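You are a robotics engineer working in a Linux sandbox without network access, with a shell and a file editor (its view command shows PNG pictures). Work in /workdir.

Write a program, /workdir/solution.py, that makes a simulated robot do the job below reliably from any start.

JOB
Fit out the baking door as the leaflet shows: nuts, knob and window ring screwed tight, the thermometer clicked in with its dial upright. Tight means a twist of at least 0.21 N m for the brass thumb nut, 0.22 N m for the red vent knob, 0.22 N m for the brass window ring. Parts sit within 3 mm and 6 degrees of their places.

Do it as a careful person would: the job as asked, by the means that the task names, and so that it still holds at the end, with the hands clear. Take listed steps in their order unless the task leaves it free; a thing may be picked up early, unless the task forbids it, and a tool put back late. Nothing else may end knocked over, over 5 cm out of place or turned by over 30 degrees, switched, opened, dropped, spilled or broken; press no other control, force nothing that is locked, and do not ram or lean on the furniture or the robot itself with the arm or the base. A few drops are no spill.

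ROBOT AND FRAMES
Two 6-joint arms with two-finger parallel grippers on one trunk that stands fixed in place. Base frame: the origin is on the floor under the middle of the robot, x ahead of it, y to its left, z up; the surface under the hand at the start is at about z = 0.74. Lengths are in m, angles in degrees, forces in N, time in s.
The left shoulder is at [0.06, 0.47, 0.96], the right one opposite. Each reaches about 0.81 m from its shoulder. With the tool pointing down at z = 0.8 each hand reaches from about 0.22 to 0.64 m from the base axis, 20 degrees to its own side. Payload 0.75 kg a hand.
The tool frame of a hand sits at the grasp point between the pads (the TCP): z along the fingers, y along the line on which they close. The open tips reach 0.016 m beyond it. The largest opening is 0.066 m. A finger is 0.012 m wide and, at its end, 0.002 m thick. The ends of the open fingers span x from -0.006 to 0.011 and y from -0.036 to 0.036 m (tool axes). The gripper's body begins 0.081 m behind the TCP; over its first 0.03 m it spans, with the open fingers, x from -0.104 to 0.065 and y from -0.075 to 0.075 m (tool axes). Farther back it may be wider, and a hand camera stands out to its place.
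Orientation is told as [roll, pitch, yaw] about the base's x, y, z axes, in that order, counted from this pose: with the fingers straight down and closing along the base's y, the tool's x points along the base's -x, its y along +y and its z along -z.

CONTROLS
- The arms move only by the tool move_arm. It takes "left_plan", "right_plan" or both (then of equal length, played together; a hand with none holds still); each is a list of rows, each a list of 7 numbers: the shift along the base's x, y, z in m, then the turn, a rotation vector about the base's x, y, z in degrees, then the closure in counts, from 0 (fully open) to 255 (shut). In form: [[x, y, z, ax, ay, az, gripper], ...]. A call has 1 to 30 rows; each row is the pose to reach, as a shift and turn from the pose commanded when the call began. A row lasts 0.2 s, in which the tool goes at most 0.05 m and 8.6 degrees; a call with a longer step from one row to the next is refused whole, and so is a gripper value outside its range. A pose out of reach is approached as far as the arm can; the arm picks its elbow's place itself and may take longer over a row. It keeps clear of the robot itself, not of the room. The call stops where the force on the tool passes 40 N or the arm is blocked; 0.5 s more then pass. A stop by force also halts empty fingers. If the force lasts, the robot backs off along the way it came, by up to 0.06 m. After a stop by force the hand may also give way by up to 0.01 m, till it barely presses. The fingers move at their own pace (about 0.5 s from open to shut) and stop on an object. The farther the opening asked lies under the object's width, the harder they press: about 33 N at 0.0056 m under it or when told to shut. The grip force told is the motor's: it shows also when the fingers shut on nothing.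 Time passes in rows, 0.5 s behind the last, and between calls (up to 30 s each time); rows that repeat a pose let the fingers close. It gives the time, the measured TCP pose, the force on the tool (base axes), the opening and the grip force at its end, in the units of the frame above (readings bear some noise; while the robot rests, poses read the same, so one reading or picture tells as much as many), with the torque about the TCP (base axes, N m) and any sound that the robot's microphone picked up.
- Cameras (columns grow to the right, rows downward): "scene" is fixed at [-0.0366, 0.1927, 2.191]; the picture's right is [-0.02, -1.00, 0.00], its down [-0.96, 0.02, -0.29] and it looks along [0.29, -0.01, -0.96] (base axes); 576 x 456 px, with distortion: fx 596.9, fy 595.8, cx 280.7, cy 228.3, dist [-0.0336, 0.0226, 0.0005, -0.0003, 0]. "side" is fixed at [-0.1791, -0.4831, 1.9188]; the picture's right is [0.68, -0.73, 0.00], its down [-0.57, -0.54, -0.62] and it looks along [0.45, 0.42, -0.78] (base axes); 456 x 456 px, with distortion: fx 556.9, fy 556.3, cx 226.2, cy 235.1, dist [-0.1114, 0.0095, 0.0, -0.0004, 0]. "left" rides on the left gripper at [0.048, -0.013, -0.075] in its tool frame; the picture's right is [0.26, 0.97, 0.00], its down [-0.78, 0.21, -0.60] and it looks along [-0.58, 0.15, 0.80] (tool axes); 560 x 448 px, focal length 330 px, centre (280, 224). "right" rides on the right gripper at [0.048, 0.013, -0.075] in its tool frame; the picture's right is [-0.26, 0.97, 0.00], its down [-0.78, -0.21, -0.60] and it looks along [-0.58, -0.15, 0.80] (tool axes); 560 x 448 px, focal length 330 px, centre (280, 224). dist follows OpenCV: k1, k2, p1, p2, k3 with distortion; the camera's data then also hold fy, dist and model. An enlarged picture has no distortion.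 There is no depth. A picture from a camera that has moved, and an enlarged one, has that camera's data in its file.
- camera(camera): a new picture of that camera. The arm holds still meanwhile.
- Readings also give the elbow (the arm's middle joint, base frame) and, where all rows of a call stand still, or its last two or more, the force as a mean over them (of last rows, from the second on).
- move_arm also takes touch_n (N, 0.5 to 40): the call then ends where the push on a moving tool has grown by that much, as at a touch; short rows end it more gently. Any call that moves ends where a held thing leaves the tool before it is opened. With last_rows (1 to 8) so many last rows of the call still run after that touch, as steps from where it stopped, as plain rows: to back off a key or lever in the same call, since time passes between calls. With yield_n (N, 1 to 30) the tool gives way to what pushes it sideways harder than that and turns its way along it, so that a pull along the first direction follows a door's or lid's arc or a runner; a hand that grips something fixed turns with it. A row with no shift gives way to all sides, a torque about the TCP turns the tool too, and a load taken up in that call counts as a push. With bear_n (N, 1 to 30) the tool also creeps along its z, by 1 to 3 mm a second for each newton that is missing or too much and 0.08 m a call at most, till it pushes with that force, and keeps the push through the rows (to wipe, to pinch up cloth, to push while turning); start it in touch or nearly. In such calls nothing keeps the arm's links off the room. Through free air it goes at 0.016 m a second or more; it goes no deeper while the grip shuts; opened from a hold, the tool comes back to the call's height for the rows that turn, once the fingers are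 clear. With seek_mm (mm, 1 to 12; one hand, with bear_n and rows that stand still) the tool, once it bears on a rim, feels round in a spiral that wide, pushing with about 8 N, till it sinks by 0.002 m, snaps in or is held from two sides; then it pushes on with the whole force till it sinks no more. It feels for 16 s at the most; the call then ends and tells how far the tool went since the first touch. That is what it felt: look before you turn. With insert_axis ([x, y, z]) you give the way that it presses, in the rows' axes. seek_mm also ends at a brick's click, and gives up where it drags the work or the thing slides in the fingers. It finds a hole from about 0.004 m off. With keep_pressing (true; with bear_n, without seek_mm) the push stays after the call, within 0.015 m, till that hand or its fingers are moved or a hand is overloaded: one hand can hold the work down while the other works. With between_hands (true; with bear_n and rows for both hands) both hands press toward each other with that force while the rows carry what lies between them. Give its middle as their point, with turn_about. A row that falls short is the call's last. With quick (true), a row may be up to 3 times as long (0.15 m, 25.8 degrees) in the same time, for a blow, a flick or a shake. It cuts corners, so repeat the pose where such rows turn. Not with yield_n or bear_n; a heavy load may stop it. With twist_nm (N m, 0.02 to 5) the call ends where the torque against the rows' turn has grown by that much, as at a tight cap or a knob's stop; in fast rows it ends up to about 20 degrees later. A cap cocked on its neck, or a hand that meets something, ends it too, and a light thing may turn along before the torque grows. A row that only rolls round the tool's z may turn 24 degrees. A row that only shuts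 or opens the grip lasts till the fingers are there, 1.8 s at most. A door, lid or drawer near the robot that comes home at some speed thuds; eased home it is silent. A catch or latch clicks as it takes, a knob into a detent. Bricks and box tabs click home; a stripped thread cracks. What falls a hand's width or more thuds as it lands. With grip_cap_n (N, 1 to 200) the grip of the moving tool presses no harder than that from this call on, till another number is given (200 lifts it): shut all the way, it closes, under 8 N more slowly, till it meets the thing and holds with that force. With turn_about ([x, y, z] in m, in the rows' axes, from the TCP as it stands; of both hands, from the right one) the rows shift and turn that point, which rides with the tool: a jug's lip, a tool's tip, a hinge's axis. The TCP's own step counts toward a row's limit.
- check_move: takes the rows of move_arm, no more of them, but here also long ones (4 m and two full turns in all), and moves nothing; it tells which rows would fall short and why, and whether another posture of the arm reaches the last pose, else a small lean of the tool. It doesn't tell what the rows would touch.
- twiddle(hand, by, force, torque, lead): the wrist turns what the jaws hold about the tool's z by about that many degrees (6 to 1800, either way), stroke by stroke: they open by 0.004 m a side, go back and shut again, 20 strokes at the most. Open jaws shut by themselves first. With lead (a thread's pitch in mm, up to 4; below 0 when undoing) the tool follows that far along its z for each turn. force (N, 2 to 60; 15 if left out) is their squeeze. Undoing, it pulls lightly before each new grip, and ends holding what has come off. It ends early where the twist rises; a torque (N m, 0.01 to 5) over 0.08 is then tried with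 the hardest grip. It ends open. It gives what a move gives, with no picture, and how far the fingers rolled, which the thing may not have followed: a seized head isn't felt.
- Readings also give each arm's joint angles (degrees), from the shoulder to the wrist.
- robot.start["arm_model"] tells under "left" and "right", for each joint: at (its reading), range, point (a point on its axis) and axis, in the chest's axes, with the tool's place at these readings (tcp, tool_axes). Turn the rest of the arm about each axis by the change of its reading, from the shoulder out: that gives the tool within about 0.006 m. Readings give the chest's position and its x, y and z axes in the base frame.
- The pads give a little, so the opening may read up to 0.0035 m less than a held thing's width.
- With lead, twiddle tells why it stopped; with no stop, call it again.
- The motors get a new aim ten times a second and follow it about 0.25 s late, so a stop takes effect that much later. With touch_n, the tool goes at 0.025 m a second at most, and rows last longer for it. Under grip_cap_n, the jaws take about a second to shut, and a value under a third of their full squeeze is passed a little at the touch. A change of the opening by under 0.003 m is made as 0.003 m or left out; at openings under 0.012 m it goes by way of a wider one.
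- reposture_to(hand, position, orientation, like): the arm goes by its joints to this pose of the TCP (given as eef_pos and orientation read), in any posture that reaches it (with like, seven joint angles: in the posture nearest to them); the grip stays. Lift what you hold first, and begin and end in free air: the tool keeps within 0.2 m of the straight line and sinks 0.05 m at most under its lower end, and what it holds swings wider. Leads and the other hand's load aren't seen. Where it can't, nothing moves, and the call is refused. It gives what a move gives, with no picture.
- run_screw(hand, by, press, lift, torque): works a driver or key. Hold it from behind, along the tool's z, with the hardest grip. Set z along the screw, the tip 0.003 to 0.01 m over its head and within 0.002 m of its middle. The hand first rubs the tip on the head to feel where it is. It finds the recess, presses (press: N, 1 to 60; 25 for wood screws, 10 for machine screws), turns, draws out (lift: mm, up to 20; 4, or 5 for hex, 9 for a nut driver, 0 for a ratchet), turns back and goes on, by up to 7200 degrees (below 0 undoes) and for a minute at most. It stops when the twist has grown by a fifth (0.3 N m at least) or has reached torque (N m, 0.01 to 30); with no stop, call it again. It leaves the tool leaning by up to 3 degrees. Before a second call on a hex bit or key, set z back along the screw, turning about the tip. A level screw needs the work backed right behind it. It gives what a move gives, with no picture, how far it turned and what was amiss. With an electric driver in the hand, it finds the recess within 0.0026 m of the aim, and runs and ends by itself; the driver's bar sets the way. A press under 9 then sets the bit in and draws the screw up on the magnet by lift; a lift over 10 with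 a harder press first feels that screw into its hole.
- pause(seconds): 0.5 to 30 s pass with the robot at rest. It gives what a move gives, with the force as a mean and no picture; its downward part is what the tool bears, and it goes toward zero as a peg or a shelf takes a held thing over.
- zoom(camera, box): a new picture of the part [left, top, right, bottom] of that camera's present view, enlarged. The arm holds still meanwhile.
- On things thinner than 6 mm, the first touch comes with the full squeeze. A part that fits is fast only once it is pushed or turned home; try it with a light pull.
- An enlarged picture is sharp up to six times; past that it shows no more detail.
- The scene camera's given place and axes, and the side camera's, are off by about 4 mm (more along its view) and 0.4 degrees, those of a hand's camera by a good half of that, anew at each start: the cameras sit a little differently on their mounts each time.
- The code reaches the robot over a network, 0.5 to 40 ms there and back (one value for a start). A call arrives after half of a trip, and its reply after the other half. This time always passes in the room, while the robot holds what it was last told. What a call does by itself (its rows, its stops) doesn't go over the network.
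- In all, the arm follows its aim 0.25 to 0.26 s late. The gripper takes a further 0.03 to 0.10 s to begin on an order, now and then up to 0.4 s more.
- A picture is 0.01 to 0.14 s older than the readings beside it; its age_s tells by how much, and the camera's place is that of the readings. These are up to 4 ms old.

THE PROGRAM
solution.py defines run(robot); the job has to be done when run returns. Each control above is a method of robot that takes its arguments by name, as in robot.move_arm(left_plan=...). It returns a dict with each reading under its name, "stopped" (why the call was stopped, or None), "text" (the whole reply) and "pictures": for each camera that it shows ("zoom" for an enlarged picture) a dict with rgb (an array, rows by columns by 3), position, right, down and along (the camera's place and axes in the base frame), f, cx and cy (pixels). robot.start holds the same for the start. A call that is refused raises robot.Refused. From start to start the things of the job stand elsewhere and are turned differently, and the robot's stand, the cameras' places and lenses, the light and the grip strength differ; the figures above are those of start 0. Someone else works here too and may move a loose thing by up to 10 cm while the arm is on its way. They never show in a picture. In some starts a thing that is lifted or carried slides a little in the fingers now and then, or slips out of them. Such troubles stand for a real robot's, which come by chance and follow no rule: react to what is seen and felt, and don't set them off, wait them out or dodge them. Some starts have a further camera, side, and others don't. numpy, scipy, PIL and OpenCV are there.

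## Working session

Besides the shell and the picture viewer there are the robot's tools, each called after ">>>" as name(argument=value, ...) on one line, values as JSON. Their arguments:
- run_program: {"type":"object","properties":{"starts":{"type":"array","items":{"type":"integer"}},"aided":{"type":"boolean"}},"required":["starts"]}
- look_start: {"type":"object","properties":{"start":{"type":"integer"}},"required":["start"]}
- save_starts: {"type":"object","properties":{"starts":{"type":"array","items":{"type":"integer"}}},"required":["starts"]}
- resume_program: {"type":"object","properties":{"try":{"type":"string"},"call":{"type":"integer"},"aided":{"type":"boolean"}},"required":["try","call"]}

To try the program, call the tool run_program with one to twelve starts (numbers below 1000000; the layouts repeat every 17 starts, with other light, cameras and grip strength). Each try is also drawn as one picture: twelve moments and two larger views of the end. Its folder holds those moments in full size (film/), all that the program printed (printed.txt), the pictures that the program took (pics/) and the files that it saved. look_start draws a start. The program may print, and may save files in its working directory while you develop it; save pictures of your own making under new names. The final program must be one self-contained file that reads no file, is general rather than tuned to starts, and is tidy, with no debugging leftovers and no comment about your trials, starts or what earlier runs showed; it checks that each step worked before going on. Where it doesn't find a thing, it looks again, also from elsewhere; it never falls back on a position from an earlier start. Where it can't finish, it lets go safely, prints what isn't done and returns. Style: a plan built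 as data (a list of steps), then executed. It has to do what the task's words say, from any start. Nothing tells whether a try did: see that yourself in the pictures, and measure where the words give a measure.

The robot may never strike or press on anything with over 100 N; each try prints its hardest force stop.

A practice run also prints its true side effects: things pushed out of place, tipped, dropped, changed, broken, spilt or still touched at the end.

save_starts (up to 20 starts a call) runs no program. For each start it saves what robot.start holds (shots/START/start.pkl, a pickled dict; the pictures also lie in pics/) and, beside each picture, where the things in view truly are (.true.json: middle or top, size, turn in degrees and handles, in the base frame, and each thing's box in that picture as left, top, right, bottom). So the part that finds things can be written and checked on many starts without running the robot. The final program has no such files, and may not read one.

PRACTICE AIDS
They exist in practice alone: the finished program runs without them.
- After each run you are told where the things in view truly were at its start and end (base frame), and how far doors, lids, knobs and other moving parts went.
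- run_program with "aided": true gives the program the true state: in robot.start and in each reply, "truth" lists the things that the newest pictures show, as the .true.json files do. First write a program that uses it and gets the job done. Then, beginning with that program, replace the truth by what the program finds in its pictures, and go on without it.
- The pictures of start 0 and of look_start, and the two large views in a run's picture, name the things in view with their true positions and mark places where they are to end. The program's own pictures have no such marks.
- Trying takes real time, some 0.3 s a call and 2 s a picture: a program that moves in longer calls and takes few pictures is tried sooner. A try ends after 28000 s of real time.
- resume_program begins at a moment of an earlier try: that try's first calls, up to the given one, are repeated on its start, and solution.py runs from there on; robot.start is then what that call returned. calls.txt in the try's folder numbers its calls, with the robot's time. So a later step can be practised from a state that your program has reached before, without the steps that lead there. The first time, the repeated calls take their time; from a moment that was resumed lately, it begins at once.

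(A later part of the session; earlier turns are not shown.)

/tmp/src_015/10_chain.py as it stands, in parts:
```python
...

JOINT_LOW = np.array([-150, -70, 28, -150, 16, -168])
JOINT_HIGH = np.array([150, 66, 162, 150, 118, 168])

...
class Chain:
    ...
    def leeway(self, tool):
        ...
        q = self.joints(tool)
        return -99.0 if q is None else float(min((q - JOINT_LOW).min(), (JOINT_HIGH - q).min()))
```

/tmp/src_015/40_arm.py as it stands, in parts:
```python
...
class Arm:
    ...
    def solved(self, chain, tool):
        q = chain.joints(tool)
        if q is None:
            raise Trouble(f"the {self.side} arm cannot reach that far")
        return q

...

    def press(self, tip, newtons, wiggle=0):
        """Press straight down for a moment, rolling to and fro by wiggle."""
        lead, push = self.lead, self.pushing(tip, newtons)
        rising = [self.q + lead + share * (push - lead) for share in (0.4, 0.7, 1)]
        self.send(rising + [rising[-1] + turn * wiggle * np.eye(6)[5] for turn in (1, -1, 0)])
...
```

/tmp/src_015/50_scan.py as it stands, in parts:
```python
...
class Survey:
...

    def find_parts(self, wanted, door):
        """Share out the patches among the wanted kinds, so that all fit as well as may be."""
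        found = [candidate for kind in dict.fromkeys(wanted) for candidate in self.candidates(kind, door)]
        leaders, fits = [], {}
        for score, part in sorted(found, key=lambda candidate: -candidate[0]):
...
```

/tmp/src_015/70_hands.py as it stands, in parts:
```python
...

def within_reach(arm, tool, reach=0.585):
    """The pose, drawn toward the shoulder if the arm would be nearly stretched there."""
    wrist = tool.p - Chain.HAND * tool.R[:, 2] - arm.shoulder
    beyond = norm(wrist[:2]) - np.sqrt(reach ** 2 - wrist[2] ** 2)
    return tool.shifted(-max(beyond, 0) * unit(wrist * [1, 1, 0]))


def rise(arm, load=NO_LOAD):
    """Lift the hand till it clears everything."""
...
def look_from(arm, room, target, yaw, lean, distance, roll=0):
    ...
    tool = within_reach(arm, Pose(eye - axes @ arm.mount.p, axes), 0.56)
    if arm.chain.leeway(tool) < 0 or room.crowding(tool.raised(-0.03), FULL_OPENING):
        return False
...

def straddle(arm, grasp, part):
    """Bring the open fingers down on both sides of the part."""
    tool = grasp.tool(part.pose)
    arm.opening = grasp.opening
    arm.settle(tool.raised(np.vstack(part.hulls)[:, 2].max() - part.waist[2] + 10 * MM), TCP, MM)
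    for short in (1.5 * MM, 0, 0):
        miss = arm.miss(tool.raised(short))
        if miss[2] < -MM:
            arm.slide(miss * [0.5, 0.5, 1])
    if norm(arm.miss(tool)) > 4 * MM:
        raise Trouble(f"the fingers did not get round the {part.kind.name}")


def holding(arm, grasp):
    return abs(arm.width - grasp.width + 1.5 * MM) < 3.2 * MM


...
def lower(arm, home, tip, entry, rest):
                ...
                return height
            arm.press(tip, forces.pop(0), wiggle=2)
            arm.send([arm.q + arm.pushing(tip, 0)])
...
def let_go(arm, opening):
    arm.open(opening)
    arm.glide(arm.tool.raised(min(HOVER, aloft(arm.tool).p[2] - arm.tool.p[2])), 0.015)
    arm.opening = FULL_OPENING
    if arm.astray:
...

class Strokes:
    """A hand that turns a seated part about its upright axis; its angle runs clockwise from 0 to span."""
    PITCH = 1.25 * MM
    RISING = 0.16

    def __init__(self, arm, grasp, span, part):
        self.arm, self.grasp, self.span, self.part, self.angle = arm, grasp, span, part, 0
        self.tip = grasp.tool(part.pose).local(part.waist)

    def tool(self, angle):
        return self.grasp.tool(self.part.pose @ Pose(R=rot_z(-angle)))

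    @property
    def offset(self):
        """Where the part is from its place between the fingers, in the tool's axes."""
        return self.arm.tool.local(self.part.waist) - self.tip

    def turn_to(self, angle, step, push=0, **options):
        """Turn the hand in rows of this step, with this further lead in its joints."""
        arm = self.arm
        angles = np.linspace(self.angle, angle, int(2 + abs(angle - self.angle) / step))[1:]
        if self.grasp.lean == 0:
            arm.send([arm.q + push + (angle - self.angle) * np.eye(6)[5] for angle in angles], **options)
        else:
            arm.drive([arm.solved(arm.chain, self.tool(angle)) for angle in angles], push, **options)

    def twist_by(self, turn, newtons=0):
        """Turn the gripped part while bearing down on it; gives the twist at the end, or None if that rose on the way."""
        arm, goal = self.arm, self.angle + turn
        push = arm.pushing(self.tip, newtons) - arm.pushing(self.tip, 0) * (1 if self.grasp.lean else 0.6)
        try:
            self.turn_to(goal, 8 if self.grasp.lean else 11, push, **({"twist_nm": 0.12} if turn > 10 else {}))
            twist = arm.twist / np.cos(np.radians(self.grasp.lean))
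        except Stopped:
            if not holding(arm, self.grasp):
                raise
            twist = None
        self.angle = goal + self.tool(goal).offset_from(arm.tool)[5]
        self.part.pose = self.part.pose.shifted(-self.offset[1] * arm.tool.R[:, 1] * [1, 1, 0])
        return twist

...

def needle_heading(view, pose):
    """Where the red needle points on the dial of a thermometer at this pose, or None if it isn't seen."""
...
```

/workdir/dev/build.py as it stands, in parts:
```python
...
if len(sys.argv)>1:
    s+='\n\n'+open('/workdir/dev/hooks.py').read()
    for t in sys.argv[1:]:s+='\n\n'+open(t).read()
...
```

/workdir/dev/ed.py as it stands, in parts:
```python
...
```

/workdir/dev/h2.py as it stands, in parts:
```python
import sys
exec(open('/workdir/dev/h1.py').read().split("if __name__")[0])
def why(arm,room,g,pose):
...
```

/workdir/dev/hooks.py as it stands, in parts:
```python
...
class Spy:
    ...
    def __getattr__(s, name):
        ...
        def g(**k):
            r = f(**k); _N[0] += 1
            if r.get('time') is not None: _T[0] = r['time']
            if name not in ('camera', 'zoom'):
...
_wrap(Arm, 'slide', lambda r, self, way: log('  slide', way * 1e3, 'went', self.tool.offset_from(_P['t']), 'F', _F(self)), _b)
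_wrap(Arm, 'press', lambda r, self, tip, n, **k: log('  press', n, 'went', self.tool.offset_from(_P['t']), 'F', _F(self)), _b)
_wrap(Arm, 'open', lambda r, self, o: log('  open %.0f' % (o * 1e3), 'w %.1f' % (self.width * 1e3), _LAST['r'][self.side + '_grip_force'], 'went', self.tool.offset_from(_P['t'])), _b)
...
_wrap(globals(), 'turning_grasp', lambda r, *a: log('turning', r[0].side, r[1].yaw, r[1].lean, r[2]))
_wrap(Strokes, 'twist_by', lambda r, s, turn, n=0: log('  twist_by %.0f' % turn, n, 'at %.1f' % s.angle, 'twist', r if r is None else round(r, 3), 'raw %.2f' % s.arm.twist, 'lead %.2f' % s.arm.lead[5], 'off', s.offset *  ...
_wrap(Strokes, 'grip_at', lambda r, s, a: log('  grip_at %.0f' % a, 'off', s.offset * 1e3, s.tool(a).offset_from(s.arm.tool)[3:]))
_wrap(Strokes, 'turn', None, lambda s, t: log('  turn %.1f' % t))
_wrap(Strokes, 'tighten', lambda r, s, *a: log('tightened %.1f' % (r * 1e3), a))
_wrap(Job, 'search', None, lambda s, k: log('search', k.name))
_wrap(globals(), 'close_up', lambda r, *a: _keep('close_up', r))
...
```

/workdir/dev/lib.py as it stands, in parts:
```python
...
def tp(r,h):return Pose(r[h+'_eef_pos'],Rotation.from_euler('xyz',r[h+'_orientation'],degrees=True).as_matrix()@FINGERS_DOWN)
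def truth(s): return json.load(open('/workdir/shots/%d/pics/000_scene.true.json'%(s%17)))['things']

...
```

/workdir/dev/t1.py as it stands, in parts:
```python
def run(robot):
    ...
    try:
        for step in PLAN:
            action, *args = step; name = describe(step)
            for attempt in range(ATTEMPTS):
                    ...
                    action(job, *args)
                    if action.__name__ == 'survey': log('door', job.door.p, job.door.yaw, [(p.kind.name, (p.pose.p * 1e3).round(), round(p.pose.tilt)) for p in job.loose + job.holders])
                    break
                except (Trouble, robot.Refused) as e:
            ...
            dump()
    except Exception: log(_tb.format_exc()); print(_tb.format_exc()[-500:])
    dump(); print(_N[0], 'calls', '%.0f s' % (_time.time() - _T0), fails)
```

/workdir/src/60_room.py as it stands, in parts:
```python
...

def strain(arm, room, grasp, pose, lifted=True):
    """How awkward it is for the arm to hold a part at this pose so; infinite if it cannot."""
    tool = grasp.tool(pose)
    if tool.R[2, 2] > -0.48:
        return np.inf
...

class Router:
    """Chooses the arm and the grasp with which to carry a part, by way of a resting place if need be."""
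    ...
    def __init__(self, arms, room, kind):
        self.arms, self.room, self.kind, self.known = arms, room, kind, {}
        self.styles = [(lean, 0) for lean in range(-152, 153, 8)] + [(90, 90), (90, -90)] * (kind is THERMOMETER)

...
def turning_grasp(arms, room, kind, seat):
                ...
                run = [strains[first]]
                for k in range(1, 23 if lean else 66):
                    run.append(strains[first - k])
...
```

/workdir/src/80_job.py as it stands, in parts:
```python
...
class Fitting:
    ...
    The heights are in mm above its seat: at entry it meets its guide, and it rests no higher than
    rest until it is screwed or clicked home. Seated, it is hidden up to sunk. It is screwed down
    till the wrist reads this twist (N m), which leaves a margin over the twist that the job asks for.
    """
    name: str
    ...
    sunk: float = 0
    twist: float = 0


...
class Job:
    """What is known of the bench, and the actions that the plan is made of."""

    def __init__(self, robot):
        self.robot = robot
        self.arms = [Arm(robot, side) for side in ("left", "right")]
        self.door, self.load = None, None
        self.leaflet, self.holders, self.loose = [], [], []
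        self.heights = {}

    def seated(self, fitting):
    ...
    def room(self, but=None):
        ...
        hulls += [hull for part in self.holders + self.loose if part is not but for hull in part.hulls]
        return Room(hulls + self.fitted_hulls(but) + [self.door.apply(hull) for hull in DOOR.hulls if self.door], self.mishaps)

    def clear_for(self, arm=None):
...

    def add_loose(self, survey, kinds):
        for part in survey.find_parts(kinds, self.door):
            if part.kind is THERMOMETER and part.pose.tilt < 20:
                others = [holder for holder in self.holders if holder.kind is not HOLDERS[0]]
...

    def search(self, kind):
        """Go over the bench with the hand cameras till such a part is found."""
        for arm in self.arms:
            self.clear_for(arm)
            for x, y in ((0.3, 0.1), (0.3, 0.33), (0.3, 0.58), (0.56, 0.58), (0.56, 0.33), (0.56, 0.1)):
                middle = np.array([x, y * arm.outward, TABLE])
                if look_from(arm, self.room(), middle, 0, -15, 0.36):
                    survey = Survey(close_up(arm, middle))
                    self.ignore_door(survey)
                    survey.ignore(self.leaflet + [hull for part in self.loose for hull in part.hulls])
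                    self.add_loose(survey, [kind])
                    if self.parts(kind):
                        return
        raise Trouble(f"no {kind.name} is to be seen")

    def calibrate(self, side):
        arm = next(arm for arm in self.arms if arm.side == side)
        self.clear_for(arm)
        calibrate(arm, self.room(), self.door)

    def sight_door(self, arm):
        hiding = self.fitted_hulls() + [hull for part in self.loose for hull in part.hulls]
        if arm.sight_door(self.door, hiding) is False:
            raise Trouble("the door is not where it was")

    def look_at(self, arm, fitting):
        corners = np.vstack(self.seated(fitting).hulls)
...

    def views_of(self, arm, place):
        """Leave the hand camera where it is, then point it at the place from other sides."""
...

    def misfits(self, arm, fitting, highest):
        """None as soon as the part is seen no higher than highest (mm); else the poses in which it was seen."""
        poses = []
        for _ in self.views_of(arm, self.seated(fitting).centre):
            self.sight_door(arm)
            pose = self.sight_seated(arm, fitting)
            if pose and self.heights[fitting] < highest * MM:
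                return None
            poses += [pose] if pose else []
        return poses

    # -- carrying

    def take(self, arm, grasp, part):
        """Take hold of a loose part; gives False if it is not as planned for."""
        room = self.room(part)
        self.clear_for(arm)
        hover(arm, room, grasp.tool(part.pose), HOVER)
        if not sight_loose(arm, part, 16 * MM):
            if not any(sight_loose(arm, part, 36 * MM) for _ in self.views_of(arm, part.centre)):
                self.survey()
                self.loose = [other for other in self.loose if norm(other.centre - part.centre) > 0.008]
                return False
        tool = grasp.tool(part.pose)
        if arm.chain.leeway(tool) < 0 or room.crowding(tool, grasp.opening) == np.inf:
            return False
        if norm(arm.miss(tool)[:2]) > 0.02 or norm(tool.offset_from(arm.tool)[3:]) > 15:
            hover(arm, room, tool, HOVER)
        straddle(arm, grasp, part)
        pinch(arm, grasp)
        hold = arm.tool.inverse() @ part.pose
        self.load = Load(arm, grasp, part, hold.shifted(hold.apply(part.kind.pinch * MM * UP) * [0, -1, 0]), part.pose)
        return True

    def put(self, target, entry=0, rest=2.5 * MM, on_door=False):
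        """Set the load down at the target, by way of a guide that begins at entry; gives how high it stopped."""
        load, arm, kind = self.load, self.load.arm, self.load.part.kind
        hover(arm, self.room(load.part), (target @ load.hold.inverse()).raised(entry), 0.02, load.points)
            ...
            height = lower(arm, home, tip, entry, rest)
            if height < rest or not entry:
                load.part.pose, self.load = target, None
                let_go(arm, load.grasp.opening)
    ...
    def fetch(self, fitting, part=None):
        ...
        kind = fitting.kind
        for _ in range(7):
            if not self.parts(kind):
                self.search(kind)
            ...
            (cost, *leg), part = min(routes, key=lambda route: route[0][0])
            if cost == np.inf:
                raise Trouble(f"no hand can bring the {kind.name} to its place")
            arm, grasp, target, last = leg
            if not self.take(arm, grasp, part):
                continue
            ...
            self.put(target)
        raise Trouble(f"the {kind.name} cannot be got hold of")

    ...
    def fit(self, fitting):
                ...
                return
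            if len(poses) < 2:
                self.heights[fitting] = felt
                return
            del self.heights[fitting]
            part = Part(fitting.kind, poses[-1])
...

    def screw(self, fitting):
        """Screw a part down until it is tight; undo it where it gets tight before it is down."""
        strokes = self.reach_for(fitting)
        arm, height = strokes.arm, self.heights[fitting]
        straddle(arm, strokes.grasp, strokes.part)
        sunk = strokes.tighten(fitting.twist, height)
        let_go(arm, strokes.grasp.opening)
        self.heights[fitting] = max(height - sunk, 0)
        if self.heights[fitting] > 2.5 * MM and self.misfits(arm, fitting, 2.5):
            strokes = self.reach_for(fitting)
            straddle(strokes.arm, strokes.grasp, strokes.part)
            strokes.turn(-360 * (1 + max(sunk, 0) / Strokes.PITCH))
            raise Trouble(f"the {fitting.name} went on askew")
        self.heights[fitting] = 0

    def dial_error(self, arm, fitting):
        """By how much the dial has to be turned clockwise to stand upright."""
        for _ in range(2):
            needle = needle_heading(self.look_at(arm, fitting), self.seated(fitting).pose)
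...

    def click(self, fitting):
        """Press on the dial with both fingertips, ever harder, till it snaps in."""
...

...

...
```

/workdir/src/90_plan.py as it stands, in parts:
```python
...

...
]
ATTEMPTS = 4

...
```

```bash
cd /workdir; python3 - <<'E'
import glob,re
for f in sorted(glob.glob('runs/015_*/dev.txt')):
    cur=None
    def flush():
        if cur and abs(cur['lean'])>=32: print(f.split('/')[1][4:],cur['t'],cur['ev'])
    for l in open(f):
        b=l.split('] ',1)[-1].strip()
        if b.startswith('take'):
            flush();m=re.match(r'take (.*?) (left|right) (\S+) (\S+) (\S+) .*tilt (\d+)',b);cur=dict(lean=float(m[4]),t=' '.join(m.groups()),ev=[])
        elif b.startswith('=====') : flush();cur=None
        elif cur:
            if b.startswith('door '): cur['ev'].append(b.split()[2][0]+'%.1f'%max(abs(float(x)) for x in re.findall(r'-?\d+\.\d*',b)[:2]))
            if b.startswith('lowered'): cur['ev'].append('L'+b.split()[1])
            if b.startswith('put'): cur['ev'].append('put')
            if b.startswith('TROUBLE'): cur['ev'].append(b[8:45])
E
```

```text
start38 window ring left 330 32 0 0 ['put', 'N0.4', 'L5.8', 'T0.7']
start38 thermometer left 270 90 90 90 ['put', 'L-1.1']
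start38 thermometer left 270 40 0 90 ['put', 'T0.1', 'L11.9', 'T0.2', 'L15.4', 'T0.1', 'L11.6', 'T0.3', 'L13.0', "the thermometer does not go in ['fit'"]
start38 thermometer left 270 48 0 90 ['put', 'T0.1', 'L10.7', 'T0.8']
start40 bush left 330 32 0 0 ['put', 'T0.5', 'L-0.6', 'T0.6']
start40 window ring right 0 32 0 0 ['put', 'T0.7', 'L5.0', 'T0.2']
start40 thermometer left 270 32 0 64 []
start40 thermometer left 270 48 0 90 ['put', 'T1.3', 'L12.0', "the left arm is held up ['fit', 'fetc"]
start40 thermometer left 270 48 0 90 ['put', 'T0.4', 'L10.4', 'T0.4', 'T0.5']
start42 window ring right 105 32 0 0 ['put', 'T0.2', 'L4.7', 'T0.6']
start42 thermometer left 270 90 90 90 ['put', 'L0.5']
start42 thermometer left 270 40 0 90 ['put', 'T0.1', 'L15.7', 'T0.4', 'L15.3', 'T0.2', 'L16.2', 'T0.4', 'L18.5', "the thermometer does not go in ['fit'"]
start42 thermometer left 270 48 0 90 ['put', 'T0.7', 'L16.3', "the left arm is held up ['fit', 'fetc"]
start42 thermometer left 270 40 0 90 ['put', 'T0.3', 'L16.0', 'T1.0', 'L16.0', 'T0.3', 'L16.4', 'T0.5', 'L17.0', "the thermometer does not go in ['fit'"]
start43 sight glass right 270 48 0 90 []
start43 window ring right 0 32 0 0 ['put', 'T0.3', 'L5.0', 'T0.0']
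start43 thermometer left 270 56 0 90 []
start43 thermometer left 270 88 0 90 ['put', 'L-0.8']
start43 thermometer left 270 48 0 90 ['put', 'T0.9', 'L18.5', 'T0.2', 'L17.4', "the left arm is held up ['fit', 'fetc"]
start43 thermometer left 270 56 0 90 ['put', 'T0.1', 'L18.6', 'T0.2', 'L19.2', 'T0.5', 'L18.3', 'the left arm stopped in row 6 (left h']
start44 thermometer left 270 32 0 64 []
start44 thermometer left 270 48 0 90 ['put', 'T0.2', 'L17.6', 'T0.1', 'L17.4', 'T0.2', 'L17.4', 'T0.1', 'L17.6', "the thermometer does not go in ['fit'"]
start45 sight glass right 315 -40 0 0 ['put', 'T0.6', 'L1.5', 'T0.3', 'T0.3', 'T0.2', 'T0.2']
start45 bush right 30 32 0 0 ['put', 'L-0.1']
start45 window ring left 285 40 0 0 ['put', 'T0.2', 'L4.9', 'T0.7']
start47 thermometer left 270 90 90 90 ['put', 'L-0.1']
start47 thermometer left 270 40 0 90 ['put', 'the left arm stopped in row 6 (left h']
start47 thermometer left 270 40 0 90 ['put', 'T0.3', 'L16.6', "the left arm is held up ['fit', 'fetc"]
start47 thermometer left 270 40 0 90 ['put', 'T0.2', 'L15.2', "the left arm is held up ['fit', 'fetc"]
start48 thermometer left 270 56 0 90 ['put', 'T0.4', 'L18.7', 'T0.5', 'L18.7', "the left arm is held up ['fit', 'fetc"]
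start48 thermometer left 270 56 0 90 ['put', 'T0.2', 'L18.6', 'the left arm stopped in row 6 (left h']
start50 window ring right 255 32 0 0 ['put', 'T0.2', 'L5.4', 'T0.5']
start50 thermometer left 270 90 90 90 ['put', 'L0.3']
start50 thermometer left 270 40 0 90 ['put', 'T0.6', 'L17.6', "the left arm is held up ['fit', 'fetc"]
start50 thermometer left 270 40 0 90 ['put', 'T0.1', 'L17.6', 'T0.3', 'L18.4', 'T0.2', 'L17.1', "the left arm is held up ['fit', 'fetc"]
start50 thermometer left 270 40 0 90 ['put', 'T0.3', 'L17.0', 'T0.3', 'L19.1', 'T0.2', 'L18.4', 'T0.5', 'L17.1', "the thermometer does not go in ['fit'"]
start54 bush right 30 40 0 0 ['put', 'L0.3']
start54 window ring right 315 32 0 0 ['put', 'the right arm stopped in row 6 (right']
start54 window ring right 315 32 0 0 ['put', 'T0.3', 'L5.1', 'T0.3']
start54 thermometer left 270 90 90 90 ['put', 'L-1.8']
start54 thermometer left 270 40 0 90 ['put', 'T0.2', 'L11.5', "the left arm is held up ['fit', 'fetc"]
start54 thermometer left 270 40 0 90 ['put', 'T0.1', 'L9.5', 'T0.7']
```

```bash
cd /workdir; python3 - <<'E'
import glob,re
for f in sorted(glob.glob('runs/015_*/dev.txt')):
    seq=[];name=None;head=''
    for l in open(f):
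        b=l.split('] ',1)[-1].strip()
        if b.startswith('====='):
            if seq: print(f.split('/')[1][4:],name,head,len(seq),'\n     ',' '.join(seq[:3]),'...',' '.join(seq[-22:]))
            seq=[];name=b[6:30]
        if b.startswith('turning'): head=b
        m=re.match(r'twist_by (\S+) (\S+) at (\S+) twist (\S+) raw (\S+) lead (\S+) off \[\s*(\S+)',b)
        if m: seq.append('%s:%s%s'%(m[1],m[4][:4] if m[4]!='None' else 'X'+m[5],'(%.0f)'%float(m[7]) if abs(float(m[7]))>1.5 else ''))
        if b.startswith('grip_at') and seq: seq.append('|')
E
```

```text
start34 screw window ring 0 real turning left 110 0 320 2895 
      110:0.05 110:0.08 106:0.05 ... 4:0.25 4:0.26 4:0.22 4:0.24 4:0.24 4:0.25 4:0.23 4:0.27 4:0.21 4:0.25 4:0.27 4:0.25 4:0.30 4:0.27 4:0.26 4:0.26 4:0.23 4:0.24 4:0.28 4:0.44 4:0.47 |
start34 screw window ring 1 real turning left 65 0 270 17 
      110:X-0.74 4:0.12 4:0.10 ... 110:X-0.74 4:0.12 4:0.10 4:0.12 4:0.10 110:X-0.84 4:0.24 4:0.16 4:0.16 4:0.16 4:0.14 4:0.12 4:0.13 4:0.15 110:X-0.45 4:0.50 4:0.46
start38 screw window ring 0 real turning left 355 12 80 55 
      80:0.02 | 80:-0.0 ... 52:0.13(-2) | 80:0.05 | 80:X-0.03 4:0.07 4:-0.0 4:0.00 4:-0.0 54:0.07 | 80:0.10 | 80:X-0.01 4:0.04 4:-0.0 4:0.05 4:0.03 52:0.31 | 4:0.53 4:0.48
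start38 screw left thumb nut 0 r turning left 120 0 325 31 
      110:0.0 110:0.02 105:-0.0 ... 110:0.07 105:0.05 | 110:0.04 110:0.03 106:0.11 | 110:0.03 110:0.07 107:-0.0 | 110:0.07 110:0.04 106:0.03 | 110:-0.0 110:0.04(2) 106:X-0.20(3) | 4:0.30 4:0.33 4:0.32
start40 screw window ring 0 real turning left 355 12 80 59 
      80:0.04 | | ... | 4:0.08 4:0.09 74:X-0.11 4:0.11 4:0.1 4:0.08 4:0.08 61:0.01 | 80:X-0.07 4:0.01 4:0.03 4:0.04 4:0.02 68:0.05 | 80:0.13 | 80:0.52 | 4:0.78
start42 screw window ring 0 real turning left 350 12 75 62 
      75:X-0.10 4:-0.0 4:0.07 ... 75:-0.0 | 75:X-0.11 4:0.00 4:-0.0 4:0.08 4:0.09 62:0.11 | 75:0.06(-3) | 75:-0.0 | 75:X-0.12 4:-0.0 4:0.07 4:0.11 4:0.06 62:X-0.23 4:0.39 4:0.53 4:0.54
start43 screw window ring 0 real turning left 0 12 95 70 
      95:X0.03 4:0.01 4:-0.0 ... 4:0.00 77:0.07 | 95:-0.0 | 95:0.07 | 95:X0.01 4:0.00 4:0.10 4:-0.0 4:0.01 79:0.04 | 95:X-0.02(-3) 4:0.11(-2) 4:0.07(-3) 4:0.06(-3) 4:0.01(-2) 82:X-0.32(-3) 4:0.46(-3) 4:0.51(-3)
start44 screw window ring 0 real turning right 85 12 80 71 
      80:0.00 | 80:-0.1 ... | 80:X-0.06 4:0.09 4:0.1 4:0.06 4:0.07 60:0.09 | 80:0.00 | 80:X-0.10 4:0.05 4:0.06 4:0.00 4:0.04 57:0.11 | 80:0.63 | 4:0.32 4:0.92 4:0.90
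start47 screw window ring 0 real turning right 205 0 325 16 
      110:0.08 110:0.05 106:0.05 ... 110:0.08 110:0.05 106:0.05 | 110:0.06(2) 110:0.02(2) 106:0.01 | 110:0.06 110:0.06 106:0.06 | 110:0.17 4:0.32 4:0.43 4:0.51
start48 screw window ring 0 real turning left 5 12 95 38 
      95:X-0.07 4:0.05 4:0.06 ... 4:-0.0(-2) 4:-0.1(-2) 4:0.13(-2) 4:0.02(-2) 82:0.16(-2) | 4:-0.0 4:0.12 4:0.03 4:0.07 80:0.01 | 95:0.11 | 95:-0.0 | 95:X-0.04 4:-0.0 4:0.07 4:0.03 4:-0.0 70:0.12
start48 screw window ring 1 real turning left 5 12 95 11 
      95:-0.0 | 95:0.12 ... 95:-0.0 | 95:0.12 | 95:0.07 | 95:0.49 | 4:0.40 4:0.69 4:0.95
start50 screw window ring 0 real turning left 350 12 75 60 
      75:X-0.11 4:0.16 4:0.1 ... 75:0.05 | 75:0.03 | 75:0.13 | 75:X-0.13 4:0.08 4:0.07 4:0.02 4:0.12 59:0.03 | 75:0.12 | 75:0.08 | 75:0.04 | 75:0.48 | 4:0.42
start54 screw window ring 0 real turning left 5 12 100 39 
      100:0.02 | 100:X-0.08 ... 4:0.05 4:0.05 4:0.06 88:0.10 | 100:-0.0 | 100:0.02 | 100:0.00 | 100:-0.0 | 100:0.28 | 4:0.47 4:0.41 4:0.38 4:0.30 4:0.16 4:0.47 4:0.69
```

```bash
cd /workdir; cp -r src /tmp/src_016pre; python3 - <<'E'
exec(open('dev/ed.py').read())
edit('src/10_chain.py',
("""JOINT_LOW = np.array([-150, -70, 28, -150, 16, -168])
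JOINT_HIGH = np.array([150, 66, 162, 150, 118, 168])""","""JOINT_LOW = np.array([-150, -70, 33, -148, 8, -166])
JOINT_HIGH = np.array([150, 69.3, 160, 148, 116, 166])"""),
("""        return -99.0 if q is None else float(min((q - JOINT_LOW).min(), (JOINT_HIGH - q).min()))""",
"""        if q is None:
            return -99.0
        return float(min((q - JOINT_LOW).min(), (JOINT_HIGH - q).min(), JOINT_HIGH[1] - q[1] - self.slack(q)[1]))"""))

between('src/70_hands.py','def within_reach','def rise','')
edit('src/60_room.py',
("def strain(arm, room, grasp, pose, lifted=True):",'''def within_reach(arm, tool, reach=0.585):
    """The pose, drawn toward the shoulder if the arm would be nearly stretched there."""
    wrist = tool.p - Chain.HAND * tool.R[:, 2] - arm.shoulder
    beyond = norm(wrist[:2]) - np.sqrt(reach ** 2 - wrist[2] ** 2)
    return tool.shifted(-max(beyond, 0) * unit(wrist * [1, 1, 0]))


def strain(arm, room, grasp, pose, lifted=True):'''))
between('src/60_room.py','    if tool.R[2, 2] > -0.48:','class Router','''    if tool.R[2, 2] > -0.48 or (leeway := arm.chain.leeway(tool)) < 0:
        return np.inf
    if lifted:
        above = aloft(tool, tool.local(pose.apply(np.vstack(grasp.kind.shape.hulls))))
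        drawn = within_reach(arm, above)
        if arm.chain.leeway(drawn) < -2 or norm(drawn.p - above.p) > 0.025:
            return np.inf
    q, lean = arm.chain.joints(tool), angle_between(tool.R[:, 2], -UP)
    stretch = 0.7 * max(58 - q[2], 0) + 2 * max(46 - q[2], 0) + 2 * max(q[1] - 60, 0) + 1.2 * max(24 - q[4], 0)
    posture = 0.02 * np.abs(q[[3, 5]]).sum() + max(6 - leeway, 0) + 0.4 * np.clip(-grasp.lean, 0, 40)
    surroundings = room.crowding(tool, grasp.opening) + 25 * room.mishaps_near(tool)
    return surroundings + 0.2 * lean + 0.004 * lean ** 2 + stretch + posture


''')
edit('src/60_room.py',
("""        self.styles = [(lean, 0) for lean in range(-152, 153, 8)] + [(90, 90), (90, -90)] * (kind is THERMOMETER)""",
"""        leans = [*range(-152, 153, 8), 36, 44]
        self.styles = [(lean, 0) for lean in leans] + [(90, 90), (90, -90)] * (kind is THERMOMETER)"""))

edit('src/40_arm.py',
('''    def press(self, tip, newtons, wiggle=0):
        """Press straight down for a moment, rolling to and fro by wiggle."""
        lead, push = self.lead, self.pushing(tip, newtons)
''','''    def press(self, goal, tip, newtons, wiggle=0):
        """Press straight down for a moment with the tip above its place, rolling to and fro by wiggle."""
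        above = self.solved(self.chain, self.tool.shifted(self.miss(goal, tip) * [0.6, 0.6, 0]))
        lead, push = self.lead, self.pushing(tip, newtons) + above - self.q
'''))

edit('src/70_hands.py',
("if arm.chain.leeway(tool) < 0 or room.crowding(tool.raised(-0.03), FULL_OPENING):","if arm.chain.leeway(tool) < 4 or room.crowding(tool.raised(-0.03), FULL_OPENING):"),
("arm.press(tip, forces.pop(0), wiggle=2)","arm.press(home, tip, forces.pop(0), wiggle=2)"),
("""    arm.glide(arm.tool.raised(min(HOVER, aloft(arm.tool).p[2] - arm.tool.p[2])), 0.015)
""","""    arm.glide(within_reach(arm, arm.tool.raised(min(HOVER, aloft(arm.tool).p[2] - arm.tool.p[2])), 0.597), 0.015)
"""))
between('src/70_hands.py','def straddle','def holding','''def straddle(arm, grasp, part):
    """Bring the open fingers down on both sides of the part."""
    tool = grasp.tool(part.pose)
    back = unit(UP - tool.R[2, 1] * tool.R[:, 1])
    arm.opening = grasp.opening
    arm.settle(tool.shifted((((np.vstack(part.hulls) - part.waist) @ back).max() + 10 * MM) * back), TCP, MM)
    for short in (1.5 * MM, 0, 0):
        miss = arm.miss(tool.shifted(short * back))
        if miss @ back < -MM:
            arm.slide((miss + (miss @ back) * back) / 2)
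    miss = arm.miss(tool)
    if norm(miss - np.clip(miss @ back, 0, 5 * MM) * back) > 4 * MM:
        raise Trouble(f"the fingers did not get round the {part.kind.name}")


''')
between('src/70_hands.py','class Strokes','def needle_heading','''class Strokes:
    """A hand that turns a seated part about its upright axis; its angle runs clockwise from 0 to span."""
    PITCH = 1.25 * MM

    def __init__(self, arm, grasp, span, part):
        self.arm, self.grasp, self.span, self.part = arm, grasp, span, part
        self.angle, self.turned = 0, 0
        self.tip = grasp.tool(part.pose).local(part.waist)

    def tool(self, angle):
        return self.grasp.tool(self.part.pose @ Pose(R=rot_z(-angle)))

    @property
    def offset(self):
        """Where the part is from its place between the fingers, in the tool's axes."""
        return self.arm.tool.local(self.part.waist) - self.tip

    def turn_to(self, angle, step, push=0):
        """Turn the hand, upright in rows of this step, with this further lead in its joints."""
        arm = self.arm
        angles = np.linspace(self.angle, angle, int(2 + abs(angle - self.angle) / (8 if self.grasp.lean else step)))[1:]
        if self.grasp.lean:
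            arm.drive([arm.solved(arm.chain, self.tool(angle)) for angle in angles], push)
        else:
            arm.send([arm.q + push + (angle - self.angle) * np.eye(6)[5] for angle in angles])
        self.angle = angle + self.tool(angle).offset_from(arm.tool)[5]

    def grip_at(self, angle):
        """Turn the open hand to this angle and take hold."""
        arm = self.arm
        if abs(angle - self.angle) > 1:
            self.turn_to(angle, 23)
        for _ in range(2):
            if abs(self.offset[0]) > 1.2 * MM or norm(self.offset) > 2.5 * MM:
                arm.glide(self.tool(angle))
        if abs(self.offset[0]) > 2.5 * MM or norm(self.offset) > 4.5 * MM:
            let_go(arm, self.grasp.opening)
            straddle(arm, replace(self.grasp, yaw=self.grasp.yaw - angle), self.part)
        pinch(arm, self.grasp)
        self.angle = angle + self.tool(angle).offset_from(arm.tool)[5]

    def release(self):
        self.arm.open(self.grasp.opening)

    def turn(self, turn):
        """Turn the part by so much, in as many strokes as that takes."""
        count = int(1 + abs(turn) / self.span)
        for stroke in [turn / count] * count:
            self.grip_at(np.clip(self.angle, max(-stroke, 0), self.span - max(stroke, 0)))
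            self.turn_to(self.angle + stroke + 0.3 * np.sign(stroke), 11)
            self.release()

    def twist_by(self, turn, newtons):
        """Turn the gripped part on while bearing down on it; gives the twist at the end."""
        arm, start = self.arm, self.angle
        self.turned += turn
        self.turn_to(start + turn, 13, arm.pushing(self.tip, newtons) - arm.pushing(self.tip, 0) * (1 if self.grasp.lean else 0.6))
        self.turned += self.angle - start - turn
        self.part.pose = self.part.pose.shifted(-self.offset[1] * arm.tool.R[:, 1] * [1, 1, 0])
        return arm.twist / np.cos(np.radians(self.grasp.lean))

    def tighten(self, twist, due):
        """Screw the part on till it resists with this twist, or the fingers slip at nearly as much.

        It runs down in long strokes, and in small steps near the turn at which it is due or where it drags.
        """
        step, twists = np.degrees(3 * MM / self.grasp.width), [0, 0]
        for _ in range(int(max(due, 0) / self.span * 1.5 + 50)):
            self.grip_at(0)
            while self.angle < self.span - step and len(twists) < 400:
                ahead = due - 100 - self.turned if max(twists[-3:]) < 0.55 * twist else 0
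                turn = np.clip(min(ahead, self.span - self.angle), step, 165)
                twists.append(self.twist_by(turn, 1.5 if self.turned < 400 and due > 600 else 0))
                self.part.pose = self.part.pose.raised(-self.PITCH * turn / 360 * (self.turned < due))
                if min(twists[-2:]) > twist or twists[-1] > 1.35 * twist or sum(np.array(twists) > 0.72 * twist) >= 12:
                    return
                if abs(self.offset[0]) > (2 * MM if ahead < step else 3 * MM) or self.span - self.angle < 0.08 * ahead < 99:
                    break
            self.release()
        raise Trouble(f"the {self.part.kind.name} does not get tight")


''')
E
sed -n '/^class Strokes/,/^def needle/p' src/70_hands.py | tail -28
```

```text
        self.turned += turn
        self.turn_to(start + turn, 13, arm.pushing(self.tip, newtons) - arm.pushing(self.tip, 0) * (1 if self.grasp.lean else 0.6))
        self.turned += self.angle - start - turn
        self.part.pose = self.part.pose.shifted(-self.offset[1] * arm.tool.R[:, 1] * [1, 1, 0])
        return arm.twist / np.cos(np.radians(self.grasp.lean))

    def tighten(self, twist, due):
        """Screw the part on till it resists with this twist, or the fingers slip at nearly as much.

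        It runs down in long strokes, and in small steps near the turn at which it is due or where it drags.
        """
        step, twists = np.degrees(3 * MM / self.grasp.width), [0, 0]
        for _ in range(int(max(due, 0) / self.span * 1.5 + 50)):
            self.grip_at(0)
            while self.angle < self.span - step and len(twists) < 400:
                ahead = due - 100 - self.turned if max(twists[-3:]) < 0.55 * twist else 0
                turn = np.clip(min(ahead, self.span - self.angle), step, 165)
                twists.append(self.twist_by(turn, 1.5 if self.turned < 400 and due > 600 else 0))
                self.part.pose = self.part.pose.raised(-self.PITCH * turn / 360 * (self.turned < due))
                if min(twists[-2:]) > twist or twists[-1] > 1.35 * twist or sum(np.array(twists) > 0.72 * twist) >= 12:
                    return
                if abs(self.offset[0]) > (2 * MM if ahead < step else 3 * MM) or self.span - self.angle < 0.08 * ahead < 99:
                    break
            self.release()
        raise Trouble(f"the {self.part.kind.name} does not get tight")


def needle_heading(view, pose):
```

```bash
cd /workdir; python3 - <<'E'
exec(open('dev/ed.py').read())
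between('src/70_hands.py','    def twist_by','def needle_heading','''    def twist_by(self, turn, newtons):
        """Turn the gripped part on while bearing down on it; gives the twist at the end."""
        arm, goal = self.arm, self.angle + turn
        push = arm.pushing(self.tip, newtons) - arm.pushing(self.tip, 0) * (1 if self.grasp.lean else 0.6)
        self.turned += turn
        self.turn_to(goal, 13, push)
        self.turned -= goal - self.angle
        self.part.pose = self.part.pose.shifted(-self.offset[1] * arm.tool.R[:, 1] * [1, 1, 0])
        return arm.twist / np.cos(np.radians(self.grasp.lean))

    def tighten(self, twist, due):
        """Screw the part on till it resists with this twist, or the fingers keep slipping at nearly as much.

        It runs down in long strokes, and in small steps where it drags or nears the turn at which it is due.
        """
        step, twists = np.degrees(3 * MM / self.grasp.width), [0, 0]
        self.grip_at(0)
        while len(twists) < 300:
            if self.angle > self.span - step or abs(self.offset[0]) > 3 * MM:
                self.release()
                self.grip_at(0)
            free = due - 100 - self.turned if max(twists[-3:]) < 0.55 * twist else 0
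            turn = np.clip(min(free, self.span - self.angle), step, 150)
            twists.append(self.twist_by(turn, 1.5 if self.turned < 400 else 0))
            self.part.pose = self.part.pose.raised(-self.PITCH * turn / 360 * (self.turned < due))
            slipping = sum(felt > 0.72 * twist for felt in twists) >= 12
            if min(twists[-2:]) > twist or twists[-1] > 1.35 * twist or slipping:
                return
        raise Trouble(f"the {self.part.kind.name} does not get tight")


''')
edit('src/70_hands.py',("self.turn_to(self.angle + stroke + 0.3 * np.sign(stroke), 11)","self.turn_to(self.angle + stroke, 11)"))
edit('src/60_room.py',("range(1, 23 if lean else 66)","range(1, 23 if lean else 61)"))

edit('src/50_scan.py',
('''    def find_parts(self, wanted, door):
        """Share out the patches among the wanted kinds, so that all fit as well as may be."""
        found = [candidate for kind in dict.fromkeys(wanted) for candidate in self.candidates(kind, door)]
''','''    def find_parts(self, wanted, door, plausible=bool):
        """Share out the patches among the wanted kinds, so that all fit as well as may be."""
        found = [(score, part) for kind in dict.fromkeys(wanted) for score, part in self.candidates(kind, door)
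                 if plausible(part)]
'''))

p='src/80_job.py'
edit(p,
('''    rest until it is screwed or clicked home. Seated, it is hidden up to sunk. It is screwed down
    till the wrist reads this twist (N m), which leaves a margin over the twist that the job asks for.
''','''    rest until it is screwed or clicked home. Seated, it is hidden up to sunk. Its thread is about
    turn degrees long, and it is screwed on till the wrist reads this twist (N m), which leaves a
    margin over the twist that the job asks for.
'''),
('''    twist: float = 0
''','''    turn: float = 0
    twist: float = 0
'''),
('''        self.heights = {}
''','''        self.heights, self.turned = {}, {}
        self.mistaken, self.mishaps = [], []
'''),
('''    """What is known of the bench, and the actions that the plan is made of."""
''','''    """What is known of the bench, and the actions that the plan is made of.

    It keeps how high each fitted part is above its seat and how far it has been screwed on, the parts
    that were not where they had been seen, and the poses of the hands at which something went wrong.
    """
'''),
('''        return Room(hulls + self.fitted_hulls(but) + [self.door.apply(hull) for hull in DOOR.hulls if self.door], self.mishaps)
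''','''        hulls += self.fitted_hulls(but) + [self.door.apply(hull) for hull in DOOR.hulls if self.door]
        return Room(hulls, self.mishaps)
'''),
('''    def add_loose(self, survey, kinds):
        for part in survey.find_parts(kinds, self.door):
''','''    def plausible(self, part):
        """False for what is only a holder's plate, or has been looked for there in vain."""
        on_plate = any((np.abs(part.centre - holder.pose.p)[:2] < HOLDER_PLATE[2, :2] + 2 * MM).all() for holder in self.holders)
        missed = any(other.kind is part.kind and norm(other.centre - part.centre) < 8 * MM
                     and abs(other.pose.tilt - part.pose.tilt) < 15 for other in self.mistaken)
        return not missed and (part.kind is THERMOMETER or not on_plate)

    def add_loose(self, survey, kinds):
        for part in survey.find_parts(kinds, self.door, self.plausible):
'''))
between(p,'    def search(self, kind):','    def calibrate(self, side)','''    def search(self, kind):
        """Look with the hand cameras for such a part: where it was last seen, then all over the bench."""
        places = [part.centre[:2] for part in self.mistaken if part.kind is kind][-1:]
        places += [(x, side * y) for side in (1, -1) for x in (0.32, 0.62) for y in (0.1, 0.33, 0.58)]
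        for x, y in places:
            middle = np.array([x, y, TABLE])
            arm = self.nearest_arm(middle)
            self.clear_for(arm)
            if any(look_from(arm, self.room(), middle, 0, lean, 0.36) for lean in (-15, 0, 15)):
                survey = Survey(close_up(arm, middle))
                self.ignore_door(survey)
                survey.ignore(self.leaflet + [hull for part in self.loose for hull in part.hulls])
                self.add_loose(survey, [kind])
                if self.parts(kind):
                    return
        self.mistaken = []
        raise Trouble(f"no {kind.name} is to be seen")

    def look_again(self, part):
        self.mistaken.append(part)
        self.survey()

''')
between(p,'    def look_at(self, arm, fitting):','    def views_of','''    def look_at(self, arm, fitting, depth=0):
        """A close picture of a fitted part, which may have sunk by depth."""
        corners = np.vstack(self.seated(fitting).hulls)
        corners = corners[corners[:, 2] > corners[:, 2].min() + (fitting.sunk - 0.1) * MM]
        corners = np.vstack([corners, corners - depth * UP])
        return arm.look(np.vstack([corners + shift for shift in grid(8 * MM, 8 * MM, np.eye(3))]))

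    def sight_seated(self, arm, fitting):
        """Measure how high a part sits on its guide; gives its pose, or None if it isn't made out."""
        part, shape = self.seated(fitting), fitting.kind.shape.sunk(fitting.sunk * MM)
        depth = max(self.heights[fitting] - 4 * MM, 0)
        rises = np.arange(-depth - 7 * MM, 7.1 * MM, 0.5 * MM)
        shifts = np.vstack([grid(2.1 * MM, 0.7 * MM, LEVEL) + rise * UP for rise in rises])
        turns = np.arange(-42, 43, 6) if fitting.kind is DISC else [0]
        guesses = [part.pose @ Pose(R=rot_z(turn)) for turn in turns]
        pose, match = locate(self.look_at(arm, fitting, depth), shape, guesses, shifts, 0.8 * MM, [0.5, 0.5, 3, 0.5, 0.5, 3])
        if not convincing(match):
            return None
        self.heights[fitting] += (pose.p - part.pose.p)[2]
        return pose

''')
between(p,'    def misfits(self, arm, fitting, highest):','    def put(self','''    def misfits(self, arm, fitting, highest):
        """None as soon as the part is seen rightly turned and no higher than highest (mm); else the poses seen."""
        poses, period = [], fitting.kind.period
        for _ in self.views_of(arm, self.seated(fitting).centre):
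            self.sight_door(arm)
            if pose := self.sight_seated(arm, fitting):
                askew = period and abs(wrap(pose.yaw - self.seated(fitting).pose.yaw, period)) > 3.5
                if self.heights[fitting] < highest * MM and not askew:
                    return None
                poses.append(pose)
        return poses

    # -- carrying

    def take(self, arm, grasp, part):
        """Take hold of a loose part; gives False if it is not as planned for."""
        room = self.room(part)
        self.clear_for(arm)
        hover(arm, room, grasp.tool(part.pose), HOVER)
        if not sight_loose(arm, part, 16 * MM):
            if not any(sight_loose(arm, part, 36 * MM) for _ in self.views_of(arm, part.centre)):
                self.look_again(part)
                return False
        tool = grasp.tool(part.pose)
        crowding = room.crowding(tool, grasp.opening)
        if arm.chain.leeway(tool) < 0 or crowding == np.inf:
            return False
        if norm(arm.miss(tool)[:2]) > 0.02 or norm(tool.offset_from(arm.tool)[3:]) > 15:
            hover(arm, room, tool, HOVER)
        grasp = replace(grasp, narrow=crowding >= Room.CRAMPED)
        straddle(arm, grasp, part)
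        pinch(arm, grasp)
        hold = arm.tool.inverse() @ part.pose
        self.load = Load(arm, grasp, part, hold.shifted(hold.apply(part.kind.pinch * MM * UP) * [0, -1, 0]), part.pose)
        return True

''')
edit(p,
("            if height < rest or not entry:\n","            if height < max(rest, entry - 12 * MM) or not entry:\n"),
("        for _ in range(7):\n","        for _ in range(10):\n"),
('''            if cost == np.inf:
                raise Trouble(f"no hand can bring the {kind.name} to its place")
''','''            if cost == np.inf:
                self.look_again(part)
                continue
'''),
('''        raise Trouble(f"the {kind.name} cannot be got hold of")''','''        raise Trouble(f"no hand can bring the {kind.name} to its place")'''),
('''            if len(poses) < 2:
                self.heights[fitting] = felt
                return
''','''            if len(poses) < 2 and felt < fitting.rest * MM:
                self.heights[fitting] = felt
                return
            if not poses:
                raise Trouble(f"the {fitting.name} cannot be made out in its place")
'''))
between(p,'    def screw(self, fitting):','    def dial_error','''    def screw(self, fitting):
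        """Screw a part down until it is tight; undo it where it gets tight before it is down."""
        strokes = self.reach_for(fitting)
        straddle(strokes.arm, strokes.grasp, strokes.part)
        strokes.turned = self.turned.get(fitting, 0)
        try:
            strokes.tighten(fitting.twist, fitting.turn)
        finally:
            self.turned[fitting] = strokes.turned
        let_go(strokes.arm, strokes.grasp.opening)
        if strokes.turned < fitting.turn - 400 and self.misfits(strokes.arm, fitting, 4):
            strokes = self.reach_for(fitting)
            straddle(strokes.arm, strokes.grasp, strokes.part)
            strokes.turn(-360 - self.turned.pop(fitting))
            raise Trouble(f"the {fitting.name} went on askew")
        self.heights[fitting] = 0

''')
between(p,'    def click(self, fitting):',None,'''    def click(self, fitting):
        """Press on the dial with both fingertips, harder whenever it stops sinking, till it snaps in."""
        def snapped():
            return any("snap" in arm.heard for arm in self.arms)

        strokes = self.reach_for(fitting)
        arm, tips, axes = strokes.arm, np.array([3, 0, 16.6]) * MM, strokes.tool(0).R
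        home = Pose((self.door @ fitting.seat).apply(fitting.kind.shape.height * UP) - axes @ tips, axes)
        if not snapped():
            arm.opening, newtons = 0.034, 1
            arm.settle(home.raised(self.heights[fitting] + 5 * MM), tips, MM)
            while newtons < 35 and not snapped() and arm.miss(home, tips)[2] < 6 * MM:
                before = arm.tool.apply(tips)[2]
                arm.press(home, tips, newtons)
                newtons += 4 if arm.tool.apply(tips)[2] > before - 1.5 * MM else 0
            let_go(arm, arm.opening)
        if not snapped() and self.misfits(arm, fitting, 2.5) is not None:
            raise Trouble("the thermometer did not click in")
        self.heights[fitting] = 0

    def put_back(self):
        """Take the load back to where it came from, or failing that set it down where the hand is."""
        load = self.load
        try:
            self.put(load.origin, 44 * MM * (load.part.kind is THERMOMETER and load.origin.tilt < 20))
        except (Trouble, self.robot.Refused):
            if self.load and holding(load.arm, load.grasp):
                lower(load.arm, load.arm.tool.raised(TABLE - load.arm.tool.apply(load.points)[:, 2].min()), TCP, 0, np.inf)

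    def recover(self):
        """Set down what is held, get the hands clear and look at the bench anew."""
        self.mishaps += [arm.tool for arm in self.arms]
        if self.load and holding(self.load.arm, self.load.grasp):
            self.put_back()
        self.load = None
        for arm in sorted(self.arms, key=lambda arm: arm.opening):
            arm.astray = True
            let_go(arm, min(arm.width + 14 * MM, FULL_OPENING))
        self.survey()
''')
edit('src/90_plan.py',
("rest=10, twist=0.42","rest=10, turn=1060, twist=0.42"),
("entry=44, rest=11, sunk=44","entry=44, rest=28, sunk=44"),
("DOOR.STUDS[0], 58), entry=13, rest=10.5, twist","DOOR.STUDS[0], 58), entry=13, rest=10.5, turn=2160, twist"),
("DOOR.STUDS[1], 58), entry=13, rest=10.5, twist","DOOR.STUDS[1], 58), entry=13, rest=10.5, turn=2160, twist"),
("DOOR.VENT, 34), entry=13, rest=10.5, twist","DOOR.VENT, 34), entry=13, rest=10.5, turn=2000, twist"),
("ATTEMPTS = 4","ATTEMPTS = 6"))
E
python3 dev/build.py; sed -n '/^def locate/,$p' src/20_view.py
```

```text
2008 lines
def locate(view, shape, guesses, shifts, step, sigma, frame=np.eye(3), tries=3):
    """The pose among the shifted guesses at which the shape fits the picture best, and that fit."""
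    search = Search(view, step * view.f / view.pose.local(guesses[0].p)[2])
    found = []
    for guess in guesses:
        scores = search.scores(shape, guess, shifts)
        found.append((scores.max(), guess.shifted(shifts[scores.argmax()])))
    found.sort(key=lambda item: -item[0])
    fits = [refine(view, shape, pose, sigma, 1.2 * step, frame) for _, pose in found[:tries]]
    return max(fits, key=lambda fit: fit[1].share * min(fit[1].count, 40))
```

```bash
cd /workdir; export OMP_NUM_THREADS=1; python3 - <<'E'
exec(open('dev/ed.py').read())
edit('src/80_job.py',("max(rest, entry - 12 * MM)","max(rest, entry - 16 * MM)"))
edit('dev/h1.py',("j.heights={};j.mishaps=[];j.load=None\n","""j.heights={};j.mishaps=[];j.load=None
    T=truth(L);d=[t for t in T if 'door' in t['name']][0];sh=np.r_[np.array(d['centre'][:2])-sc['door'][0][:2],0]
    j.door=j.door.shifted(sh);j.leaflet=[h+sh for h in j.leaflet]
    for p in j.holders+j.loose:p.pose=p.pose.shifted(sh)
"""),("[1.2,1.2,1.2,3.5,3.5,3.5,6,6,6,","[1.2,1.2,1.2,3.5,3.5,3.5,3,3,3,"))
edit('dev/hooks.py',
("lambda r, self, tip, n, **k: log('  press', n, 'went', self.tool.offset_from(_P['t']), 'F', _F(self)), _b)","lambda r, self, goal, tip, n, **k: log('  press', n, 'went', self.tool.offset_from(_P['t']), 'miss', self.miss(goal, tip) * 1e3, 'F', _F(self)), _b)"),
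("n, 'at %.1f' % s.angle,","n, 'at %.1f' % s.angle, 'sum %.0f' % s.turned,"),
("log('tightened %.1f' % (r * 1e3), a)","log('tightened %.0f' % s.turned, a)"),
("""            r = f(**k); _N[0] += 1
""","""            if _time.time() - _T0 > CAP: raise TimeoutError('cap')
            r = f(**k); _N[0] += 1
"""),
("    except Exception: log(","    except TimeoutError: fails.append('CAP in ' + name)\n    except Exception: log("),
("        for step in PLAN:\n            action, *args = step; name","        for step in plan_for(robot):\n            action, *args = step; name"),
("_wrap(Job, 'search',","_wrap(Job, 'look_again', None, lambda s, p: log('look_again', p.kind.name, p.pose.p * 1e3, round(p.pose.tilt)))\n_wrap(Job, 'survey', lambda r, job: log('survey', job.door.p, job.door.yaw, [(p.kind.name, (p.pose.p * 1e3).round(), round(p.pose.tilt)) for p in job.loose + job.holders]))\n_wrap(Job, 'search',"),
("                    if action.__name__ == 'survey': log('door', job.door.p, job.door.yaw, [(p.kind.name, (p.pose.p * 1e3).round(), round(p.pose.tilt)) for p in job.loose + job.holders])\n",""),
)
import json
bars=[[t['centre'][:2] for t in json.load(open('shots/%d/pics/000_scene.true.json'%L))['things'] if 'bar' in t['name']][0] for L in range(17)]
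open('dev/t1.py','w').write('CAP = 12500\ndef plan_for(robot): return PLAN\n')
open('dev/t2.py','w').write('''CAP = 4300
BARS = %r
def plan_for(robot):
    bar = [t['centre'][:2] for t in robot.start['truth'] if 'bar' in t['name']][0]
    L = int(np.linalg.norm(np.array(BARS) - bar, axis=1).argmin()); log('layout', L)
    A, B, C = PLAN[21:25], PLAN[4:5] + PLAN[8:12], PLAN[12:20]
    return PLAN[:3] + (A + B if L in (4, 10, 2, 11) else B + A if L in (0, 6, 12, 14) else C + A) + PLAN[-1:]
'''%bars)
E
(python3 dev/h1.py "[4,10,0,11]" "[1,2]" > /tmp/ha.txt &  python3 dev/h1.py "[12,15,3,1]" "[1,2]" > /tmp/hb.txt; wait); cat /tmp/ha.txt /tmp/hb.txt
```

```text
4 1 61s collar:146r 270/48>
4 2 54s thermometer:70l 270/90>; collar:146r 270/48>
10 1 59s right thumb nut:110l 345/32
10 2 58s right thumb nut:112l 345/32
0 1 42s thermometer:84l 270/16
0 2 35s thermometer:84l 270/16
11 1 48s sight glass:INF[ 445. -152.]; window ring:80r 120/0>; turn window ring:l lean 42 span 25 q3 45
11 2 49s sight glass:71r 225/44; bush:71r 210/32>; window ring:79r 120/0>; turn window ring:l lean 42 span 35 q3 39
12 1 48s 
12 2 49s 
15 1 34s turn window ring:r lean 24 span 60 q3 37; thermometer:72l 270/90>
15 2 41s turn window ring:r lean 24 span 60 q3 37; thermometer:72l 270/90>
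3 1 71s thermometer:96l 270/90>
3 2 69s bush:76r 285/40>; thermometer:77l 270/90>
1 1 61s 
1 2 56s sight glass:85r 105/36>Traceback (most recent call last):
  File "<stdin>", line 8, in <module>
  File "<string>", line 4, in edit
AssertionError: ('dev/hooks.py', '    except Exception: log(', 0)
```

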